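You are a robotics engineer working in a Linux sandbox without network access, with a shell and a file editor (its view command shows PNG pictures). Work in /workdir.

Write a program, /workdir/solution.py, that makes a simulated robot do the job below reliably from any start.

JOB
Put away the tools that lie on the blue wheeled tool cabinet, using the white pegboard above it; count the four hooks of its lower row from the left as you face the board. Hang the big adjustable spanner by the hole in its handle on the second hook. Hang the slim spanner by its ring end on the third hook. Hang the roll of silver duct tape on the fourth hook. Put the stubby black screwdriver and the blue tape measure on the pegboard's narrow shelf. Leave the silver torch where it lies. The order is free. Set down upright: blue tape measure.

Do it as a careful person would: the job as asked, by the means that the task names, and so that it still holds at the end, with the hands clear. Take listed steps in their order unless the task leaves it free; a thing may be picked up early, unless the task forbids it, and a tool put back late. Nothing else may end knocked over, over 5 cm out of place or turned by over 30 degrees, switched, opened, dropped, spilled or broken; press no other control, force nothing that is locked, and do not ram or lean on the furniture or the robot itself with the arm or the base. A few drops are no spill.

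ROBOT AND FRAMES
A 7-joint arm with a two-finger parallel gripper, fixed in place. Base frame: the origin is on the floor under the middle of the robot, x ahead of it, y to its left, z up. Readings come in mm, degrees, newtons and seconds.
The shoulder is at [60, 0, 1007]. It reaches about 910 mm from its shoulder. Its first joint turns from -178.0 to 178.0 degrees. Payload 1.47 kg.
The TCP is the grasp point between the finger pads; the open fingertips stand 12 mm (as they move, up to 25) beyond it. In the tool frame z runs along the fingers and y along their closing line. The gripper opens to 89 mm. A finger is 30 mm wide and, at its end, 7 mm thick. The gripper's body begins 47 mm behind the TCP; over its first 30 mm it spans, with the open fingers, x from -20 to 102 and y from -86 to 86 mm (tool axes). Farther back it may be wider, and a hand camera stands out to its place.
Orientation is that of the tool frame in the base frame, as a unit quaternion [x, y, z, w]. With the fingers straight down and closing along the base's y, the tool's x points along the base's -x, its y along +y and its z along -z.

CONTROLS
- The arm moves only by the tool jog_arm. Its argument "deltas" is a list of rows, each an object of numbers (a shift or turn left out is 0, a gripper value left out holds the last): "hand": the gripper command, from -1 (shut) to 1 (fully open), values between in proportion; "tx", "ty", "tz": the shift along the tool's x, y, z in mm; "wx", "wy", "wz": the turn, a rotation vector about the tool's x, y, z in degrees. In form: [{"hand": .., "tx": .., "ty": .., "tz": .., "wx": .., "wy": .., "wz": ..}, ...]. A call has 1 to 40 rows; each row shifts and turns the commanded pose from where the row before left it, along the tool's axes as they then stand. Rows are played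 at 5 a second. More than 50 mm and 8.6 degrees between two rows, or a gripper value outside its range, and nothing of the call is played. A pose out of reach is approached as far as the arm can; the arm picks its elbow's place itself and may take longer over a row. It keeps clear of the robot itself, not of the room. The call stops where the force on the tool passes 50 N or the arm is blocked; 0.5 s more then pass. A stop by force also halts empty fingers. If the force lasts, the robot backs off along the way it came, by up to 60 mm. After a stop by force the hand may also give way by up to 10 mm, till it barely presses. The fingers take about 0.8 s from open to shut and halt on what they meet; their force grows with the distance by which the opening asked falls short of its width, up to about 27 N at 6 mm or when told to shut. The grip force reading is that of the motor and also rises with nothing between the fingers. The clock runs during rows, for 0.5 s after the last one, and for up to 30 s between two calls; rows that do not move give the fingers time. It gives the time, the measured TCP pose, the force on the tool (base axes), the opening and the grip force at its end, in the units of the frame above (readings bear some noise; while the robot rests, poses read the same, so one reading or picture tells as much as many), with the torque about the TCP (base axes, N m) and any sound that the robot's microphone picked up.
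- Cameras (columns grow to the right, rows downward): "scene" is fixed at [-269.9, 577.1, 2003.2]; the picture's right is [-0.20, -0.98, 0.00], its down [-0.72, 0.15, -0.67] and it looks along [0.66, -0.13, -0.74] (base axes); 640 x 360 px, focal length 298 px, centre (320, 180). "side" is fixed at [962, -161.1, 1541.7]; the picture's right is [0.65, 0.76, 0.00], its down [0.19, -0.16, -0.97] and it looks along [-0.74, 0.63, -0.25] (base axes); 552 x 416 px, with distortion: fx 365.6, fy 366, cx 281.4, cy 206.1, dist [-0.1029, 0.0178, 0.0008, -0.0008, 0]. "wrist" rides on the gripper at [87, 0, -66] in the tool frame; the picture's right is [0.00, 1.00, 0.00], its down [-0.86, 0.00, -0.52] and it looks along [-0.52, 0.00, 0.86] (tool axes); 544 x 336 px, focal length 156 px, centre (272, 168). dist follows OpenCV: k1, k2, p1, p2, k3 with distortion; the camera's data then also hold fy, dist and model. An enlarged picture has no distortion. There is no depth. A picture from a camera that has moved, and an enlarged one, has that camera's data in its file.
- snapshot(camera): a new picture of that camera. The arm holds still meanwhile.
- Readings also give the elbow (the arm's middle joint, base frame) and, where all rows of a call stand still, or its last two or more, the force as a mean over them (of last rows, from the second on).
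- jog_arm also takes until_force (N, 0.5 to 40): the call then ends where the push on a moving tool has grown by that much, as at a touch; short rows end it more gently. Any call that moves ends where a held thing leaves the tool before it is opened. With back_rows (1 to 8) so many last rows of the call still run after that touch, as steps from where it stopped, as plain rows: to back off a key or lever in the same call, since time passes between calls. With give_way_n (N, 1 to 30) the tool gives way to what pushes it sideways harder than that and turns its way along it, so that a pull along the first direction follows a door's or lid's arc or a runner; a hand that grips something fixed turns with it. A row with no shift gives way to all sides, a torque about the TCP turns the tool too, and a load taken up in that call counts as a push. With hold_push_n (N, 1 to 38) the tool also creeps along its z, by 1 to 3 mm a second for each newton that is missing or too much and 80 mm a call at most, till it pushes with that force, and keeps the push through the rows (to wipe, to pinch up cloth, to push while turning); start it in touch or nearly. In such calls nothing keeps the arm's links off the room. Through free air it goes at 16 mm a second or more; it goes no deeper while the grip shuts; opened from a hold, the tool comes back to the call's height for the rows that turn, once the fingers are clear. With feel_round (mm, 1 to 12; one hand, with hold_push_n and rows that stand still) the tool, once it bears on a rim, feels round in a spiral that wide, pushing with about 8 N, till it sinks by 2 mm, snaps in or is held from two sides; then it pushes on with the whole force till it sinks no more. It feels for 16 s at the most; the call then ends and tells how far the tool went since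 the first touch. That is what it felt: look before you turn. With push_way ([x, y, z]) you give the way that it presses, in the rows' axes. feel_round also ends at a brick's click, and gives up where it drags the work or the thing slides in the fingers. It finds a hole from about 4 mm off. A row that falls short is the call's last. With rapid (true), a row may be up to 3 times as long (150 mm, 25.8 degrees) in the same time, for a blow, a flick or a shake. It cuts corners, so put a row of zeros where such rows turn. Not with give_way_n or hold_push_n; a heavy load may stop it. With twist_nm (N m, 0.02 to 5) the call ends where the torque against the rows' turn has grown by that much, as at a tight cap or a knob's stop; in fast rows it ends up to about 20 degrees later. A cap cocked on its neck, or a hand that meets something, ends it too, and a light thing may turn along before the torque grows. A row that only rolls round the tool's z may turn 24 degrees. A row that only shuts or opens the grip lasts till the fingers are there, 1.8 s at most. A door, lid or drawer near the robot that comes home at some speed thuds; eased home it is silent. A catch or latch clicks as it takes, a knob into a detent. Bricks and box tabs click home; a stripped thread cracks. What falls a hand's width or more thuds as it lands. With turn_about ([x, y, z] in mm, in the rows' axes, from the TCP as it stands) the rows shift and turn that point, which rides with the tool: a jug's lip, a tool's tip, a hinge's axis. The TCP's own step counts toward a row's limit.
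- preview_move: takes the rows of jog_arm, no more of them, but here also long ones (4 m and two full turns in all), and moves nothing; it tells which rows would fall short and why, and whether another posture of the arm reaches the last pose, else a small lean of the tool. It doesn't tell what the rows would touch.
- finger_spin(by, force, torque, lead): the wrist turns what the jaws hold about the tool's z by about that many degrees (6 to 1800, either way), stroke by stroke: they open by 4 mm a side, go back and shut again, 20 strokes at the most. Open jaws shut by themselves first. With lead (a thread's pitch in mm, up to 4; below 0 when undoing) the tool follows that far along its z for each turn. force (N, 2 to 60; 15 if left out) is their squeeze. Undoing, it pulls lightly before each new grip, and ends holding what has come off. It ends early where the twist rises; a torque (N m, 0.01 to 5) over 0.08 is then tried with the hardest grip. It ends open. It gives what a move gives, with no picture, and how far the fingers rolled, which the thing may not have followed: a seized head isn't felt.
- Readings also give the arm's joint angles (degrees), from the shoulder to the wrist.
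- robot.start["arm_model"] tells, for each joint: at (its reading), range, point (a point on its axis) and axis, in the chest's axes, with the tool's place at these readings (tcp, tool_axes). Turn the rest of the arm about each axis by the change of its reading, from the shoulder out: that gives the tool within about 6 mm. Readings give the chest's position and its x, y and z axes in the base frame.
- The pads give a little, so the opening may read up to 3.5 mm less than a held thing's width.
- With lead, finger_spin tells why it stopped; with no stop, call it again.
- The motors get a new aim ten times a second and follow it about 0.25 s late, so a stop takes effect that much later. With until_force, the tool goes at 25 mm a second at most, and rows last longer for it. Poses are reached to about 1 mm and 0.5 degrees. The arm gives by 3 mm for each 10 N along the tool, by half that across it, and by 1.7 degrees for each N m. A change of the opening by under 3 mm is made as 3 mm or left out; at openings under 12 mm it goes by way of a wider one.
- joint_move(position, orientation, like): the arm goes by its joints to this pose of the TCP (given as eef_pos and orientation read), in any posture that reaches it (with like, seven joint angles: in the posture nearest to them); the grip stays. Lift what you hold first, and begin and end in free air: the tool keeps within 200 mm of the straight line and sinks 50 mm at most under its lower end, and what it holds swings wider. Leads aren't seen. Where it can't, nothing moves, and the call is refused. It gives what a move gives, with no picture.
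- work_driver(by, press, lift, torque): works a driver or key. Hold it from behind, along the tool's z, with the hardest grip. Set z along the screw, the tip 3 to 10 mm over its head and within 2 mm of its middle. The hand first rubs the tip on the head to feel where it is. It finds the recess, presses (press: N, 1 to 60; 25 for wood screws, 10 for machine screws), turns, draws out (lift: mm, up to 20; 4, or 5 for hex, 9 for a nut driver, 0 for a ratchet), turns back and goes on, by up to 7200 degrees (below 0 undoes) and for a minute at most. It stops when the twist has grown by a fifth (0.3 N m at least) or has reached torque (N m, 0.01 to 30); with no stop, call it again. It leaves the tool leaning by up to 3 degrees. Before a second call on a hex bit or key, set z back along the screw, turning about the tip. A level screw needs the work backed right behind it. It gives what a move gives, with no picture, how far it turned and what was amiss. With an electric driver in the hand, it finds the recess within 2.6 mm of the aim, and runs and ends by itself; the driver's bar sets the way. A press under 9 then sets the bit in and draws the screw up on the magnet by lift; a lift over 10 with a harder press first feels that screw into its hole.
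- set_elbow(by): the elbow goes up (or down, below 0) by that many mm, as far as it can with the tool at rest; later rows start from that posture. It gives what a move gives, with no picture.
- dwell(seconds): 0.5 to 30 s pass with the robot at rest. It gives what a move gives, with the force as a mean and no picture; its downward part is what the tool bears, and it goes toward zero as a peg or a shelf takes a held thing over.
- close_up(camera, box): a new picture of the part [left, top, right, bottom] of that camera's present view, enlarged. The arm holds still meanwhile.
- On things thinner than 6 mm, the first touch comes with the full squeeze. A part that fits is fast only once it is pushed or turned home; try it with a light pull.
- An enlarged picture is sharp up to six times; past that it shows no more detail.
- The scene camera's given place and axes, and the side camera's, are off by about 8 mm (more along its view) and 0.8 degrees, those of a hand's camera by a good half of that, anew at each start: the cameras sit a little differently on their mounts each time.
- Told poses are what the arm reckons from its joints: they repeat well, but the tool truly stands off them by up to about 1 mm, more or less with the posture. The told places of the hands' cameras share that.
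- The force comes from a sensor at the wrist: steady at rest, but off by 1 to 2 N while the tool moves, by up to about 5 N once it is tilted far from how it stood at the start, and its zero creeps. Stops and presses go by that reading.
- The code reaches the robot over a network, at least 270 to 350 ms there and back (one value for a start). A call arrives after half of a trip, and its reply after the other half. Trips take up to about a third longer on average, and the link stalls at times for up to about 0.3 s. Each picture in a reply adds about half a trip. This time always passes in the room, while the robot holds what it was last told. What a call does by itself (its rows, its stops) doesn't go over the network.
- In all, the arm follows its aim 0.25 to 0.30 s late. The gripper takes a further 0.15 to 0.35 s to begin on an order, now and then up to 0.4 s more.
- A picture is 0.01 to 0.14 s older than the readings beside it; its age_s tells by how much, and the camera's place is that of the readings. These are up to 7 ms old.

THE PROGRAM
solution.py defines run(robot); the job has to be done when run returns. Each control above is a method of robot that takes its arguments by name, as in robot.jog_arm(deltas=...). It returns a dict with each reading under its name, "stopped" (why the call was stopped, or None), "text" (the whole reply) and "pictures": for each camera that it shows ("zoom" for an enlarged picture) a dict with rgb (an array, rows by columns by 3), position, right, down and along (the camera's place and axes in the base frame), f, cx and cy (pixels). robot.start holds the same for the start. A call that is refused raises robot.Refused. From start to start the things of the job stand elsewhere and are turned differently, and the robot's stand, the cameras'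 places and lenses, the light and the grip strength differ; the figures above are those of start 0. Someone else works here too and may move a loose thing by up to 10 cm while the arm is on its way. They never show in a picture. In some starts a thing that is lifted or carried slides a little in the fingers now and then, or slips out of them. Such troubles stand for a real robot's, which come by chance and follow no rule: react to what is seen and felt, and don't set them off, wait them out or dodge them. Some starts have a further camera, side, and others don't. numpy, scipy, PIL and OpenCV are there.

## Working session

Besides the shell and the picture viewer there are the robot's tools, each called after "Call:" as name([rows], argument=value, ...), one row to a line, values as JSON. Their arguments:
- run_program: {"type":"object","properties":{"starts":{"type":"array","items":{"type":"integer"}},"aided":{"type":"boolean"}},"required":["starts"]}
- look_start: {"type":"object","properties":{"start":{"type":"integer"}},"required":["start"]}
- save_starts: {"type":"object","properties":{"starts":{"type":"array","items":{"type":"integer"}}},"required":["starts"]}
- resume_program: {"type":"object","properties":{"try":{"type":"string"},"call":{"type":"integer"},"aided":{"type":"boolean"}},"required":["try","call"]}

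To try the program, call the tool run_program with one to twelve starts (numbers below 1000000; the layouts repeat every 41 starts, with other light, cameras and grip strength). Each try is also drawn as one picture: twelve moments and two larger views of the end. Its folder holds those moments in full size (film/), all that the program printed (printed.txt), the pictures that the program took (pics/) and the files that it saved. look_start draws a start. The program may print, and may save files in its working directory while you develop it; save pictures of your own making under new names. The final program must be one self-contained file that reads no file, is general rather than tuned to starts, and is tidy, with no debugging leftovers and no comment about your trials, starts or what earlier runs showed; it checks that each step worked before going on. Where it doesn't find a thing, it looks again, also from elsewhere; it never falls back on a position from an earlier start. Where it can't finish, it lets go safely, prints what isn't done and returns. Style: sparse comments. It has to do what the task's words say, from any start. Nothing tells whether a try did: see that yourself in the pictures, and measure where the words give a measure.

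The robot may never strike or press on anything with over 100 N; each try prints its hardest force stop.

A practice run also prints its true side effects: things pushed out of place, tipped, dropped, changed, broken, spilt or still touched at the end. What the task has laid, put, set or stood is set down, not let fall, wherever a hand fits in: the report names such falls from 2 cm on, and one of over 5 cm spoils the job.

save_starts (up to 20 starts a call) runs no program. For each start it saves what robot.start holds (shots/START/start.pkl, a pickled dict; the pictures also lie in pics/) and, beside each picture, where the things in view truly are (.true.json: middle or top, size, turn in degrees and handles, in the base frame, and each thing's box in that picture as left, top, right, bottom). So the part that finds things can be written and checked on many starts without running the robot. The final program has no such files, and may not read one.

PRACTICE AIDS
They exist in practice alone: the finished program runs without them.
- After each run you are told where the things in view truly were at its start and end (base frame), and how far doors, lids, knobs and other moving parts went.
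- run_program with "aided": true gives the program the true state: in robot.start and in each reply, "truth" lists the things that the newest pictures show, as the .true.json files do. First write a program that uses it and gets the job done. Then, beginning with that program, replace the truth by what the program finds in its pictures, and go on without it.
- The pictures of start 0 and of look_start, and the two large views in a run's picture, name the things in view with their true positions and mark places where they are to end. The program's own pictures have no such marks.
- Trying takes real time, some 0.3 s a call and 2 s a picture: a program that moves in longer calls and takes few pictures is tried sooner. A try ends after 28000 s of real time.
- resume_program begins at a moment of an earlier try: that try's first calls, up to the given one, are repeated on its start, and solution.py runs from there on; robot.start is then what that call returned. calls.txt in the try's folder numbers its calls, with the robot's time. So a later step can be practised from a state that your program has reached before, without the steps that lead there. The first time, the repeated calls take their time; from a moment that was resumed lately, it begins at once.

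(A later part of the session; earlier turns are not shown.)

Call:
run_program(starts=[16,0,10,17,19,20,21,22,24,25,26,27], aided=true)

```text
start 16: the program ran to its end; ended at 425 s after 174 calls; force stops 0; side effects: none; picture: runs/020_start16/film.png
truly, at the start (base frame, mm): stubby screwdriver middle [308.0, -529.0, 976.0], turned -57.0 degrees; pegboard shelf top [549.0, -549.0, 1228.0], turned -135.0 degrees; tape measure middle [507.0, -539.0, 993.0], turned -26.0 degrees; adjustable spanner middle [373.0, -404.0, 968.0], turned 135.0 degrees; bottom second pegboard hook top [629.0, -468.0, 1423.0], turned -135.0 degrees; spanner middle [444.0, -305.0, 964.0], turned 135.0 degrees; bottom third pegboard hook top [468.0, -629.0, 1423.0], turned -135.0 degrees; duct tape middle [556.0, -231.0, 984.0], turned 59.0 degrees; bottom right pegboard hook top [283.0, -804.0, 1423.0], turned -135.0 degrees
truly, at the end (base frame, mm): stubby screwdriver middle [703.0, -404.0, 1244.0], turned -5.0 degrees; pegboard shelf top [549.0, -549.0, 1228.0], turned -135.0 degrees; tape measure middle [553.0, -552.0, 1261.0], turned -45.0 degrees; adjustable spanner middle [603.0, -441.0, 1330.0], turned 133.0 degrees; bottom second pegboard hook top [629.0, -468.0, 1423.0], turned -135.0 degrees; spanner middle [463.0, -626.0, 1341.0], turned 148.0 degrees; bottom third pegboard hook top [468.0, -629.0, 1423.0], turned -135.0 degrees; duct tape middle [285.0, -806.0, 1388.0], turned -8.0 degrees; bottom right pegboard hook top [283.0, -804.0, 1423.0], turned -135.0 degrees; wire brush middle [432.0, -701.0, 1497.0], turned -45.0 degrees; torch middle [352.0, -666.0, 982.0], turned -45.0 degrees; masking tape middle [558.0, -576.0, 1589.0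], turned 34.0 degrees
truly, parts that move: top tool cabinet drawer slides from 0 (shut) to 375 (open) mm: 0 at the start, 0 to 0 on the way, 0 at the end; second tool cabinet drawer slides from 0 (shut) to 375 (open) mm: 0 at the start, 0 to 0 on the way, 0 at the end; third tool cabinet drawer slides from 0 (shut) to 375 (open) mm: 0 at the start, 0 to 0 on the way, 0 at the end; fourth tool cabinet drawer slides from 0 (shut) to 375 (open) mm: 0 at the start, 0 to 0 on the way, 0 at the end
slim spanner: it slipped out of the fingers
All five tools are put away.

start 0: the program ran to its end; ended at 651 s after 286 calls; force stops 0; side effects: stubby screwdriver on the floor; picture: runs/020_start0/film.png
truly, at the start (base frame, mm): stubby screwdriver middle [371.0, 304.0, 976.0], turned -66.0 degrees; pegboard shelf top [443.0, 655.0, 1228.0], turned -45.0 degrees; tape measure middle [446.0, 604.0, 993.0], turned -128.0 degrees; adjustable spanner middle [313.0, 465.0, 968.0], turned -135.0 degrees; bottom second pegboard hook top [362.0, 735.0, 1423.0], turned -45.0 degrees; spanner middle [227.0, 557.0, 964.0], turned 91.0 degrees; bottom third pegboard hook top [523.0, 574.0, 1423.0], turned -45.0 degrees; duct tape middle [73.0, 610.0, 984.0], turned 47.0 degrees; bottom right pegboard hook top [698.0, 389.0, 1423.0], turned -45.0 degrees
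truly, at the end (base frame, mm): stubby screwdriver middle [818.0, 77.0, 9.0], turned 131.0 degrees; pegboard shelf top [443.0, 655.0, 1228.0], turned -45.0 degrees; tape measure middle [469.0, 633.0, 1261.0], turned -136.0 degrees; adjustable spanner middle [333.0, 709.0, 1329.0], turned -142.0 degrees; bottom second pegboard hook top [362.0, 735.0, 1423.0], turned -45.0 degrees; spanner middle [517.0, 568.0, 1341.0], turned -131.0 degrees; bottom third pegboard hook top [523.0, 574.0, 1423.0], turned -45.0 degrees; duct tape middle [700.0, 390.0, 1387.0], turned -44.0 degrees; bottom right pegboard hook top [698.0, 389.0, 1423.0], turned -45.0 degrees; wire brush middle [595.0, 538.0, 1497.0], turned 45.0 degrees; masking tape middle [470.0, 664.0, 1589.0], turned 124.0 degrees; torch middle [574.0, 444.0, 982.0], turned 45.0 degrees
truly, parts that move: top tool cabinet drawer slides from 0 (shut) to 375 (open) mm: 0 at the start, 0 to 0 on the way, 0 at the end; second tool cabinet drawer slides from 0 (shut) to 375 (open) mm: 0 at the start, 0 to 0 on the way, 0 at the end; third tool cabinet drawer slides from 0 (shut) to 375 (open) mm: 0 at the start, 0 to 0 on the way, 0 at the end; fourth tool cabinet drawer slides from 0 (shut) to 375 (open) mm: 0 at the start, 0 to 0 on the way, 0 at the end
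screwdriver: it slipped out of the fingers
screwdriver: it is not where it was seen
screwdriver: it is not where it was seen
adjustable spanner: it slipped out of the fingers
slim spanner: it slipped out of the fingers
Not done: screwdriver

start 10: the program ran to its end; ended at 417 s after 169 calls; force stops 0; side effects: none; picture: runs/020_start10/film.png
truly, at the start (base frame, mm): stubby screwdriver middle [431.0, -227.0, 976.0], turned -9.0 degrees; pegboard shelf top [727.0, 50.0, 1228.0], turned -90.0 degrees; tape measure middle [720.0, 311.0, 993.0], turned -94.0 degrees; adjustable spanner middle [472.0, 0.0, 968.0], turned -1.0 degrees; bottom second pegboard hook top [726.0, 164.0, 1423.0], turned -90.0 degrees; spanner middle [450.0, 148.0, 964.0], turned 135.0 degrees; bottom third pegboard hook top [726.0, -64.0, 1423.0], turned -90.0 degrees; duct tape middle [606.0, 295.0, 984.0], turned -10.0 degrees; bottom right pegboard hook top [719.0, -318.0, 1423.0], turned -90.0 degrees; top tool cabinet drawer middle [454.0, 50.0, 872.0], slid to 15.3 (shut 0.0, open 375.0); torch middle [670.0, -170.0, 982.0], turned 0.0 degrees; wire brush middle [751.0, -141.0, 1497.0], turned 0.0 degrees
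truly, at the end (base frame, mm): stubby screwdriver middle [733.0, 52.0, 1244.0], turned 38.0 degrees; pegboard shelf top [727.0, 50.0, 1228.0], turned -90.0 degrees; tape measure middle [729.0, 255.0, 1261.0], turned -89.0 degrees; adjustable spanner middle [690.0, 166.0, 1330.0], turned 175.0 degrees; bottom second pegboard hook top [726.0, 164.0, 1423.0], turned -90.0 degrees; spanner middle [722.0, -64.0, 1341.0], turned -180.0 degrees; bottom third pegboard hook top [726.0, -64.0, 1423.0], turned -90.0 degrees; duct tape middle [719.0, -318.0, 1387.0], turned -87.0 degrees; bottom right pegboard hook top [719.0, -318.0, 1423.0], turned -90.0 degrees; wire brush middle [751.0, -141.0, 1497.0], turned 0.0 degrees; masking tape middle [752.0, 37.0, 1589.0], turned 79.0 degrees; torch middle [670.0, -170.0, 982.0], turned 0.0 degrees
truly, parts that move: top tool cabinet drawer slides from 0 (shut) to 375 (open) mm: 15.3 at the start, 15.3 to 15.3 on the way, 15.3 at the end; second tool cabinet drawer slides from 0 (shut) to 375 (open) mm: 0 at the start, 0 to 0 on the way, 0 at the end; third tool cabinet drawer slides from 0 (shut) to 375 (open) mm: 0 at the start, 0 to 0 on the way, 0 at the end; fourth tool cabinet drawer slides from 0 (shut) to 375 (open) mm: 0 at the start, 0 to 0 on the way, 0 at the end
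tape measure: there is no room for the fingers
All five tools are put away.

start 17: the program ran to its end; ended at 608 s after 256 calls; force stops 0; side effects: none; picture: runs/020_start17/film.png
truly, at the start (base frame, mm): stubby screwdriver middle [523.0, 461.0, 976.0], turned -10.0 degrees; pegboard shelf top [479.0, 620.0, 1228.0], turned -45.0 degrees; tape measure middle [229.0, 725.0, 993.0], turned 124.0 degrees; adjustable spanner middle [340.0, 438.0, 968.0], turned -135.0 degrees; bottom second pegboard hook top [397.0, 700.0, 1423.0], turned -45.0 degrees; spanner middle [241.0, 508.0, 964.0], turned -135.0 degrees; bottom third pegboard hook top [559.0, 538.0, 1423.0], turned -45.0 degrees; duct tape middle [139.0, 598.0, 984.0], turned 77.0 degrees; bottom right pegboard hook top [734.0, 354.0, 1423.0], turned -45.0 degrees
truly, at the end (base frame, mm): stubby screwdriver middle [481.0, 626.0, 1244.0], turned 83.0 degrees; pegboard shelf top [479.0, 620.0, 1228.0], turned -45.0 degrees; tape measure middle [624.0, 477.0, 1261.0], turned -135.0 degrees; adjustable spanner middle [370.0, 674.0, 1329.0], turned -135.0 degrees; bottom second pegboard hook top [397.0, 700.0, 1423.0], turned -45.0 degrees; spanner middle [554.0, 534.0, 1341.0], turned -135.0 degrees; bottom third pegboard hook top [559.0, 538.0, 1423.0], turned -45.0 degrees; duct tape middle [736.0, 358.0, 1387.0], turned -36.0 degrees; bottom right pegboard hook top [734.0, 354.0, 1423.0], turned -45.0 degrees; wire brush middle [630.0, 502.0, 1497.0], turned 45.0 degrees; masking tape middle [505.0, 628.0, 1589.0], turned 124.0 degrees; torch middle [602.0, 416.0, 982.0], turned 45.0 degrees
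truly, parts that move: top tool cabinet drawer slides from 0 (shut) to 375 (open) mm: 0 at the start, 0 to 0 on the way, 0 at the end; second tool cabinet drawer slides from 0 (shut) to 375 (open) mm: 0 at the start, 0 to 0 on the way, 0 at the end; third tool cabinet drawer slides from 0 (shut) to 375 (open) mm: 0 at the start, 0 to 0 on the way, 0 at the end; fourth tool cabinet drawer slides from 0 (shut) to 375 (open) mm: 0 at the start, 0 to 0 on the way, 0 at the end
tape measure: it met something on the way to its place
tape measure: it met something on the way to its place
tape measure: it met something on the way to its place
tape measure: it needs a new grip
tape measure: it met something on the way to its place
tape measure: it met something on the way to its place
tape measure: it met something on the way to its place
tape measure: it needs a new grip
adjustable spanner: it slipped out of the fingers
slim spanner: it slipped out of the fingers
All five tools are put away.

start 19: the program ran to its end; ended at 365 s after 154 calls; force stops 0; side effects: none; picture: runs/020_start19/film.png
truly, at the start (base frame, mm): stubby screwdriver middle [323.0, -395.0, 976.0], turned -108.0 degrees; pegboard shelf top [655.0, -443.0, 1228.0], turned -135.0 degrees; tape measure middle [732.0, -274.0, 993.0], turned -154.0 degrees; adjustable spanner middle [462.0, -349.0, 968.0], turned 135.0 degrees; bottom second pegboard hook top [735.0, -362.0, 1423.0], turned -135.0 degrees; spanner middle [523.0, -232.0, 964.0], turned -169.0 degrees; bottom third pegboard hook top [574.0, -523.0, 1423.0], turned -135.0 degrees; duct tape middle [688.0, -114.0, 984.0], turned -48.0 degrees; bottom right pegboard hook top [389.0, -698.0, 1423.0], turned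 -135.0 degrees; top tool cabinet drawer middle [473.0, -261.0, 872.0], slid to 0.0 (shut 0.0, open 375.0)
truly, at the end (base frame, mm): stubby screwdriver middle [661.0, -446.0, 1244.0], turned -7.0 degrees; pegboard shelf top [655.0, -443.0, 1228.0], turned -135.0 degrees; tape measure middle [803.0, -300.0, 1261.0], turned 164.0 degrees; adjustable spanner middle [710.0, -335.0, 1330.0], turned 136.0 degrees; bottom second pegboard hook top [735.0, -362.0, 1423.0], turned -135.0 degrees; spanner middle [569.0, -518.0, 1341.0], turned 136.0 degrees; bottom third pegboard hook top [574.0, -523.0, 1423.0], turned -135.0 degrees; duct tape middle [392.0, -700.0, 1387.0], turned -133.0 degrees; bottom right pegboard hook top [389.0, -698.0, 1423.0], turned -135.0 degrees; wire brush middle [538.0, -595.0, 1497.0], turned -45.0 degrees; masking tape middle [664.0, -470.0, 1589.0], turned 34.0 degrees; torch middle [441.0, -611.0, 982.0], turned -45.0 degrees
truly, parts that move: top tool cabinet drawer slides from 0 (shut) to 375 (open) mm: 0 at the start, 0 to 0 on the way, 0 at the end; second tool cabinet drawer slides from 0 (shut) to 375 (open) mm: 0 at the start, 0 to 0 on the way, 0 at the end; third tool cabinet drawer slides from 0 (shut) to 375 (open) mm: 0 at the start, 0 to 0 on the way, 0 at the end; fourth tool cabinet drawer slides from 0 (shut) to 375 (open) mm: 0 at the start, 0 to 0 on the way, 0 at the end
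All five tools are put away.

start 20: the program ran to its end; ended at 529 s after 227 calls; force stops 0; side effects: none; picture: runs/020_start20/film.png
truly, at the start (base frame, mm): stubby screwdriver middle [498.0, 468.0, 976.0], turned 109.0 degrees; pegboard shelf top [549.0, 549.0, 1228.0], turned -45.0 degrees; tape measure middle [205.0, 550.0, 993.0], turned 109.0 degrees; adjustable spanner middle [377.0, 344.0, 968.0], turned 31.0 degrees; bottom second pegboard hook top [468.0, 629.0, 1423.0], turned -45.0 degrees; spanner middle [307.0, 443.0, 964.0], turned -135.0 degrees; bottom third pegboard hook top [629.0, 468.0, 1423.0], turned -45.0 degrees; duct tape middle [333.0, 719.0, 984.0], turned 155.0 degrees; bottom right pegboard hook top [804.0, 283.0, 1423.0], turned -45.0 degrees
truly, at the end (base frame, mm): stubby screwdriver middle [551.0, 558.0, 1244.0], turned 81.0 degrees; pegboard shelf top [549.0, 549.0, 1228.0], turned -45.0 degrees; tape measure middle [404.0, 696.0, 1261.0], turned 75.0 degrees; adjustable spanner middle [441.0, 604.0, 1330.0], turned -139.0 degrees; bottom second pegboard hook top [468.0, 629.0, 1423.0], turned -45.0 degrees; spanner middle [625.0, 463.0, 1341.0], turned -124.0 degrees; bottom third pegboard hook top [629.0, 468.0, 1423.0], turned -45.0 degrees; duct tape middle [803.0, 284.0, 1387.0], turned 132.0 degrees; bottom right pegboard hook top [804.0, 283.0, 1423.0], turned -45.0 degrees; wire brush middle [701.0, 432.0, 1497.0], turned 45.0 degrees; torch middle [668.0, 351.0, 982.0], turned 45.0 degrees; masking tape middle [576.0, 558.0, 1589.0], turned 124.0 degrees
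truly, parts that move: top tool cabinet drawer slides from 0 (shut) to 375 (open) mm: 0 at the start, 0 to 0 on the way, 0 at the end; second tool cabinet drawer slides from 0 (shut) to 375 (open) mm: 0 at the start, 0 to 0 on the way, 0 at the end; third tool cabinet drawer slides from 0 (shut) to 375 (open) mm: 0 at the start, 0 to 0 on the way, 0 at the end; fourth tool cabinet drawer slides from 0 (shut) to 375 (open) mm: 0 at the start, 0 to 0 on the way, 0 at the end
tape measure: it slipped out of the fingers
adjustable spanner: it is not between the fingers
slim spanner: it slipped out of the fingers
All five tools are put away.

start 21: the program ran to its end; ended at 657 s after 280 calls; force stops 0; side effects: none; picture: runs/020_start21/film.png
truly, at the start (base frame, mm): stubby screwdriver middle [261.0, -327.0, 976.0], turned 166.0 degrees; pegboard shelf top [691.0, -337.0, 1228.0], turned -135.0 degrees; tape measure middle [780.0, -205.0, 993.0], turned 157.0 degrees; adjustable spanner middle [489.0, -206.0, 968.0], turned -81.0 degrees; bottom second pegboard hook top [771.0, -256.0, 1423.0], turned -135.0 degrees; spanner middle [580.0, -98.0, 964.0], turned 135.0 degrees; bottom third pegboard hook top [609.0, -417.0, 1423.0], turned -135.0 degrees; duct tape middle [679.0, 59.0, 984.0], turned 142.0 degrees; bottom right pegboard hook top [425.0, -592.0, 1423.0], turned -135.0 degrees; top tool cabinet drawer middle [509.0, -155.0, 872.0], slid to 0.0 (shut 0.0, open 375.0)
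truly, at the end (base frame, mm): stubby screwdriver middle [690.0, -337.0, 1244.0], turned -169.0 degrees; pegboard shelf top [691.0, -337.0, 1228.0], turned -135.0 degrees; tape measure middle [837.0, -197.0, 1261.0], turned 174.0 degrees; adjustable spanner middle [745.0, -229.0, 1330.0], turned 136.0 degrees; bottom second pegboard hook top [771.0, -256.0, 1423.0], turned -135.0 degrees; spanner middle [604.0, -413.0, 1341.0], turned 161.0 degrees; bottom third pegboard hook top [609.0, -417.0, 1423.0], turned -135.0 degrees; duct tape middle [429.0, -596.0, 1387.0], turned 56.0 degrees; bottom right pegboard hook top [425.0, -592.0, 1423.0], turned -135.0 degrees; wire brush middle [573.0, -489.0, 1497.0], turned -45.0 degrees; masking tape middle [699.0, -364.0, 1589.0], turned 34.0 degrees; torch middle [489.0, -459.0, 982.0], turned -45.0 degrees
truly, parts that move: top tool cabinet drawer slides from 0 (shut) to 375 (open) mm: 0 at the start, 0 to 0 on the way, 0 at the end; second tool cabinet drawer slides from 0 (shut) to 375 (open) mm: 0 at the start, 0 to 0 on the way, 0 at the end; third tool cabinet drawer slides from 0 (shut) to 375 (open) mm: 0 at the start, 0 to 0 on the way, 0 at the end; fourth tool cabinet drawer slides from 0 (shut) to 375 (open) mm: 0 at the start, 0 to 0 on the way, 0 at the end
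tape measure: it comes to rest too high
tape measure: it comes to rest too high
tape measure: it comes to rest too high
tape measure: it needs a new grip
tape measure: it slipped out of the fingers
adjustable spanner: it is not between the fingers
slim spanner: it slipped out of the fingers
slim spanner: it slipped out of the fingers
All five tools are put away.

start 22: the program ran to its end; ended at 426 s after 184 calls; force stops 0; side effects: none; picture: runs/020_start22/film.png
truly, at the start (base frame, mm): stubby screwdriver middle [553.0, 222.0, 976.0], turned -43.0 degrees; pegboard shelf top [549.0, 479.0, 1228.0], turned -45.0 degrees; tape measure middle [469.0, 568.0, 993.0], turned -169.0 degrees; adjustable spanner middle [451.0, 281.0, 968.0], turned -135.0 degrees; bottom second pegboard hook top [468.0, 559.0, 1423.0], turned -45.0 degrees; spanner middle [352.0, 352.0, 964.0], turned -135.0 degrees; bottom third pegboard hook top [629.0, 397.0, 1423.0], turned -45.0 degrees; duct tape middle [257.0, 428.0, 984.0], turned 110.0 degrees; bottom right pegboard hook top [804.0, 213.0, 1423.0], turned -45.0 degrees; top tool cabinet drawer middle [367.0, 296.0, 872.0], slid to 0.0 (shut 0.0, open 375.0)
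truly, at the end (base frame, mm): stubby screwdriver middle [554.0, 479.0, 1238.0], turned -85.0 degrees; pegboard shelf top [549.0, 479.0, 1228.0], turned -45.0 degrees; tape measure middle [407.0, 624.0, 1261.0], turned -136.0 degrees; adjustable spanner middle [444.0, 536.0, 1331.0], turned -134.0 degrees; bottom second pegboard hook top [468.0, 559.0, 1423.0], turned -45.0 degrees; spanner middle [626.0, 392.0, 1341.0], turned -122.0 degrees; bottom third pegboard hook top [629.0, 397.0, 1423.0], turned -45.0 degrees; duct tape middle [805.0, 213.0, 1388.0], turned -44.0 degrees; bottom right pegboard hook top [804.0, 213.0, 1423.0], turned -45.0 degrees; wire brush middle [701.0, 361.0, 1497.0], turned 45.0 degrees; masking tape middle [576.0, 487.0, 1589.0], turned 124.0 degrees; torch middle [713.0, 260.0, 982.0], turned 45.0 degrees
truly, parts that move: top tool cabinet drawer slides from 0 (shut) to 375 (open) mm: 0 at the start, 0 to 0 on the way, 0 at the end; second tool cabinet drawer slides from 0 (shut) to 375 (open) mm: 0 at the start, 0 to 0 on the way, 0 at the end; third tool cabinet drawer slides from 0 (shut) to 375 (open) mm: 0 at the start, 0 to 0 on the way, 0 at the end; fourth tool cabinet drawer slides from 0 (shut) to 375 (open) mm: 0 at the start, 0 to 0 on the way, 0 at the end
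screwdriver: it slipped out of the fingers
adjustable spanner: the hook's tip missed the hole
All five tools are put away.

start 24: the program ran to its end; ended at 418 s after 174 calls; force stops 0; side effects: none; picture: runs/020_start24/film.png
truly, at the start (base frame, mm): stubby screwdriver middle [409.0, 267.0, 976.0], turned 141.0 degrees; pegboard shelf top [479.0, 620.0, 1228.0], turned -45.0 degrees; tape measure middle [506.0, 610.0, 993.0], turned -137.0 degrees; adjustable spanner middle [351.0, 427.0, 968.0], turned -135.0 degrees; bottom second pegboard hook top [397.0, 700.0, 1423.0], turned -45.0 degrees; spanner middle [270.0, 512.0, 964.0], turned -99.0 degrees; bottom third pegboard hook top [559.0, 538.0, 1423.0], turned -45.0 degrees; duct tape middle [338.0, 742.0, 984.0], turned 18.0 degrees; bottom right pegboard hook top [734.0, 354.0, 1423.0], turned -45.0 degrees
truly, at the end (base frame, mm): stubby screwdriver middle [497.0, 600.0, 1245.0], turned 63.0 degrees; pegboard shelf top [479.0, 620.0, 1228.0], turned -45.0 degrees; tape measure middle [455.0, 646.0, 1261.0], turned -146.0 degrees; adjustable spanner middle [374.0, 677.0, 1331.0], turned -135.0 degrees; bottom second pegboard hook top [397.0, 700.0, 1423.0], turned -45.0 degrees; spanner middle [553.0, 531.0, 1341.0], turned -116.0 degrees; bottom third pegboard hook top [559.0, 538.0, 1423.0], turned -45.0 degrees; duct tape middle [737.0, 357.0, 1388.0], turned -45.0 degrees; bottom right pegboard hook top [734.0, 354.0, 1423.0], turned -45.0 degrees; wire brush middle [630.0, 502.0, 1497.0], turned 45.0 degrees; masking tape middle [505.0, 628.0, 1589.0], turned 124.0 degrees; torch middle [612.0, 406.0, 982.0], turned 45.0 degrees
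truly, parts that move: top tool cabinet drawer slides from 0 (shut) to 375 (open) mm: 0 at the start, 0 to 0 on the way, 0 at the end; second tool cabinet drawer slides from 0 (shut) to 375 (open) mm: 0 at the start, 0 to 0 on the way, 0 at the end; third tool cabinet drawer slides from 0 (shut) to 375 (open) mm: 0 at the start, 0 to 0 on the way, 0 at the end; fourth tool cabinet drawer slides from 0 (shut) to 375 (open) mm: 0 at the start, 0 to 0 on the way, 0 at the end
screwdriver: nothing takes its weight
All five tools are put away.

start 25: the program ran to its end; ended at 480 s after 195 calls; force stops 0; side effects: none; picture: runs/020_start25/film.png
truly, at the start (base frame, mm): stubby screwdriver middle [489.0, -213.0, 976.0], turned -62.0 degrees; pegboard shelf top [827.0, 50.0, 1228.0], turned -90.0 degrees; tape measure middle [813.0, 64.0, 993.0], turned 151.0 degrees; adjustable spanner middle [624.0, -20.0, 968.0], turned 180.0 degrees; bottom second pegboard hook top [826.0, 164.0, 1423.0], turned -90.0 degrees; spanner middle [553.0, 114.0, 964.0], turned 38.0 degrees; bottom third pegboard hook top [826.0, -64.0, 1423.0], turned -90.0 degrees; duct tape middle [735.0, 302.0, 984.0], turned -30.0 degrees; bottom right pegboard hook top [819.0, -318.0, 1423.0], turned -90.0 degrees; top tool cabinet drawer middle [569.0, 50.0, 872.0], slid to 0.0 (shut 0.0, open 375.0)
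truly, at the end (base frame, mm): stubby screwdriver middle [833.0, 55.0, 1244.0], turned 40.0 degrees; pegboard shelf top [827.0, 50.0, 1228.0], turned -90.0 degrees; tape measure middle [828.0, 257.0, 1261.0], turned -170.0 degrees; adjustable spanner middle [789.0, 165.0, 1330.0], turned -180.0 degrees; bottom second pegboard hook top [826.0, 164.0, 1423.0], turned -90.0 degrees; spanner middle [819.0, -65.0, 1341.0], turned -173.0 degrees; bottom third pegboard hook top [826.0, -64.0, 1423.0], turned -90.0 degrees; duct tape middle [820.0, -317.0, 1387.0], turned -91.0 degrees; bottom right pegboard hook top [819.0, -318.0, 1423.0], turned -90.0 degrees; wire brush middle [851.0, -140.0, 1497.0], turned 0.0 degrees; masking tape middle [852.0, 37.0, 1589.0], turned 79.0 degrees
truly, parts that move: top tool cabinet drawer slides from 0 (shut) to 375 (open) mm: 0 at the start, 0 to 0 on the way, 0 at the end; second tool cabinet drawer slides from 0 (shut) to 375 (open) mm: 0 at the start, 0 to 0 on the way, 0 at the end; third tool cabinet drawer slides from 0 (shut) to 375 (open) mm: 0 at the start, 0 to 0 on the way, 0 at the end; fourth tool cabinet drawer slides from 0 (shut) to 375 (open) mm: 0 at the start, 0 to 0 on the way, 0 at the end
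tape measure: the hand met something on its way down
All five tools are put away.

start 26: the program ran to its end; ended at 688 s after 293 calls; force stops 0; side effects: none; picture: runs/020_start26/film.png
truly, at the start (base frame, mm): stubby screwdriver middle [617.0, 3.0, 976.0], turned -18.0 degrees; pegboard shelf top [827.0, 150.0, 1228.0], turned -90.0 degrees; tape measure middle [538.0, 350.0, 993.0], turned 40.0 degrees; adjustable spanner middle [600.0, 125.0, 968.0], turned 180.0 degrees; bottom second pegboard hook top [826.0, 264.0, 1423.0], turned -90.0 degrees; spanner middle [612.0, 238.0, 964.0], turned 28.0 degrees; bottom third pegboard hook top [826.0, 36.0, 1423.0], turned -90.0 degrees; duct tape middle [689.0, 418.0, 984.0], turned 14.0 degrees; bottom right pegboard hook top [819.0, -218.0, 1423.0], turned -90.0 degrees; top tool cabinet drawer middle [569.0, 150.0, 872.0], slid to 0.0 (shut 0.0, open 375.0)
truly, at the end (base frame, mm): stubby screwdriver middle [830.0, 156.0, 1238.0], turned 44.0 degrees; pegboard shelf top [827.0, 150.0, 1228.0], turned -90.0 degrees; tape measure middle [829.0, -55.0, 1261.0], turned 180.0 degrees; adjustable spanner middle [795.0, 266.0, 1331.0], turned -179.0 degrees; bottom second pegboard hook top [826.0, 264.0, 1423.0], turned -90.0 degrees; spanner middle [820.0, 35.0, 1341.0], turned -166.0 degrees; bottom third pegboard hook top [826.0, 36.0, 1423.0], turned -90.0 degrees; duct tape middle [836.0, -217.0, 1386.0], turned -91.0 degrees; bottom right pegboard hook top [819.0, -218.0, 1423.0], turned -90.0 degrees; wire brush middle [851.0, -40.0, 1497.0], turned 0.0 degrees; masking tape middle [852.0, 137.0, 1589.0], turned 79.0 degrees; torch middle [770.0, -75.0, 982.0],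 turned 0.0 degrees
truly, parts that move: top tool cabinet drawer slides from 0 (shut) to 375 (open) mm: 0 at the start, 0 to 0 on the way, 0 at the end; second tool cabinet drawer slides from 0 (shut) to 375 (open) mm: 0 at the start, 0 to 0 on the way, 0 at the end; third tool cabinet drawer slides from 0 (shut) to 375 (open) mm: 0 at the start, 0 to 0 on the way, 0 at the end; fourth tool cabinet drawer slides from 0 (shut) to 375 (open) mm: 0 at the start, 0 to 0 on the way, 0 at the end
screwdriver: it slipped out of the fingers
adjustable spanner: the hook's tip missed the hole
slim spanner: it slipped out of the fingers
slim spanner: it slipped out of the fingers
slim spanner: it slipped out of the fingers
All five tools are put away.

start 27: the program ran to its end; ended at 435 s after 185 calls; force stops 0; side effects: none; picture: runs/020_start27/film.png
truly, at the start (base frame, mm): stubby screwdriver middle [417.0, -32.0, 976.0], turned -66.0 degrees; pegboard shelf top [727.0, 150.0, 1228.0], turned -90.0 degrees; tape measure middle [663.0, 440.0, 993.0], turned -68.0 degrees; adjustable spanner middle [470.0, 132.0, 968.0], turned -164.0 degrees; bottom second pegboard hook top [726.0, 264.0, 1423.0], turned -90.0 degrees; spanner middle [492.0, 247.0, 964.0], turned 16.0 degrees; bottom third pegboard hook top [726.0, 36.0, 1423.0], turned -90.0 degrees; duct tape middle [402.0, 389.0, 984.0], turned -74.0 degrees; bottom right pegboard hook top [719.0, -218.0, 1423.0], turned -90.0 degrees; top tool cabinet drawer middle [454.0, 150.0, 872.0], slid to 15.4 (shut 0.0, open 375.0); torch middle [670.0, -76.0, 982.0], turned 0.0 degrees; wire brush middle [751.0, -41.0, 1497.0], turned 0.0 degrees
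truly, at the end (base frame, mm): stubby screwdriver middle [725.0, 149.0, 1244.0], turned -123.0 degrees; pegboard shelf top [727.0, 150.0, 1228.0], turned -90.0 degrees; tape measure middle [727.0, 354.0, 1261.0], turned -81.0 degrees; adjustable spanner middle [694.0, 265.0, 1331.0], turned 178.0 degrees; bottom second pegboard hook top [726.0, 264.0, 1423.0], turned -90.0 degrees; spanner middle [718.0, 35.0, 1341.0], turned -168.0 degrees; bottom third pegboard hook top [726.0, 36.0, 1423.0], turned -90.0 degrees; duct tape middle [720.0, -218.0, 1387.0], turned -101.0 degrees; bottom right pegboard hook top [719.0, -218.0, 1423.0], turned -90.0 degrees; wire brush middle [751.0, -41.0, 1497.0], turned 0.0 degrees; masking tape middle [752.0, 137.0, 1589.0], turned 79.0 degrees; torch middle [670.0, -76.0, 982.0], turned 0.0 degrees
truly, parts that move: top tool cabinet drawer slides from 0 (shut) to 375 (open) mm: 15.4 at the start, 15.4 to 15.4 on the way, 15.4 at the end; second tool cabinet drawer slides from 0 (shut) to 375 (open) mm: 0 at the start, 0 to 0 on the way, 0 at the end; third tool cabinet drawer slides from 0 (shut) to 375 (open) mm: 0 at the start, 0 to 0 on the way, 0 at the end; fourth tool cabinet drawer slides from 0 (shut) to 375 (open) mm: 0 at the start, 0 to 0 on the way, 0 at the end
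All five tools are put away.
```

```bash
cd /workdir; ls; ls dev dev/src; ls runs | tail -30; wc -l dev/src/*
```

```text
dev
pics
runs
shots
solution.py
start0
view
dev:
build.sh
cal0.py
collect.py
dbg.py
elbows.py
ex1.py
ex2.py
ex3.py
exlib.py
exp1.py
exp2.py
exph.py
fits.py
ik.pkl
kin.py
lib.py
meas.py
meas2.py
mont.py
shots.py
slides.py
spy.py
src
src_017
summ.py
t_bench.py
t_cab.py
t_dbg.py
t_fit.py
t_gap.py
t_hang.py
t_hook.py
t_ik.py
t_ik2.py
t_ik3.py
t_map.py
t_pick.py
t_plan.py
t_prof.py
t_rim.py
t_room.py
t_route.py
t_scr.py
t_search.py
t_show.py
t_survey.py
t_tm.py
t_tmp.py
x0.npy
zero.py

dev/src:
10_head.py
20_arm.py
30_eyes.py
35_edges.py
40_things.py
50_find.py
60_plan.py
65_scout.py
70_job.py
015_start2
016_start1
016_start3
016_start4
016_start5
017_start11
017_start13
017_start23
017_start6
017_start7
017_start8
018_start6
019_start12
019_start14
019_start15
019_start16
019_start6
019_start9
020_start0
020_start10
020_start16
020_start17
020_start19
020_start20
020_start21
020_start22
020_start24
020_start25
020_start26
020_start27
  150 dev/src/10_head.py
  318 dev/src/20_arm.py
  166 dev/src/30_eyes.py
  116 dev/src/35_edges.py
  216 dev/src/40_things.py
  127 dev/src/50_find.py
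  154 dev/src/60_plan.py
  133 dev/src/65_scout.py
  256 dev/src/70_job.py
 1636 total
```

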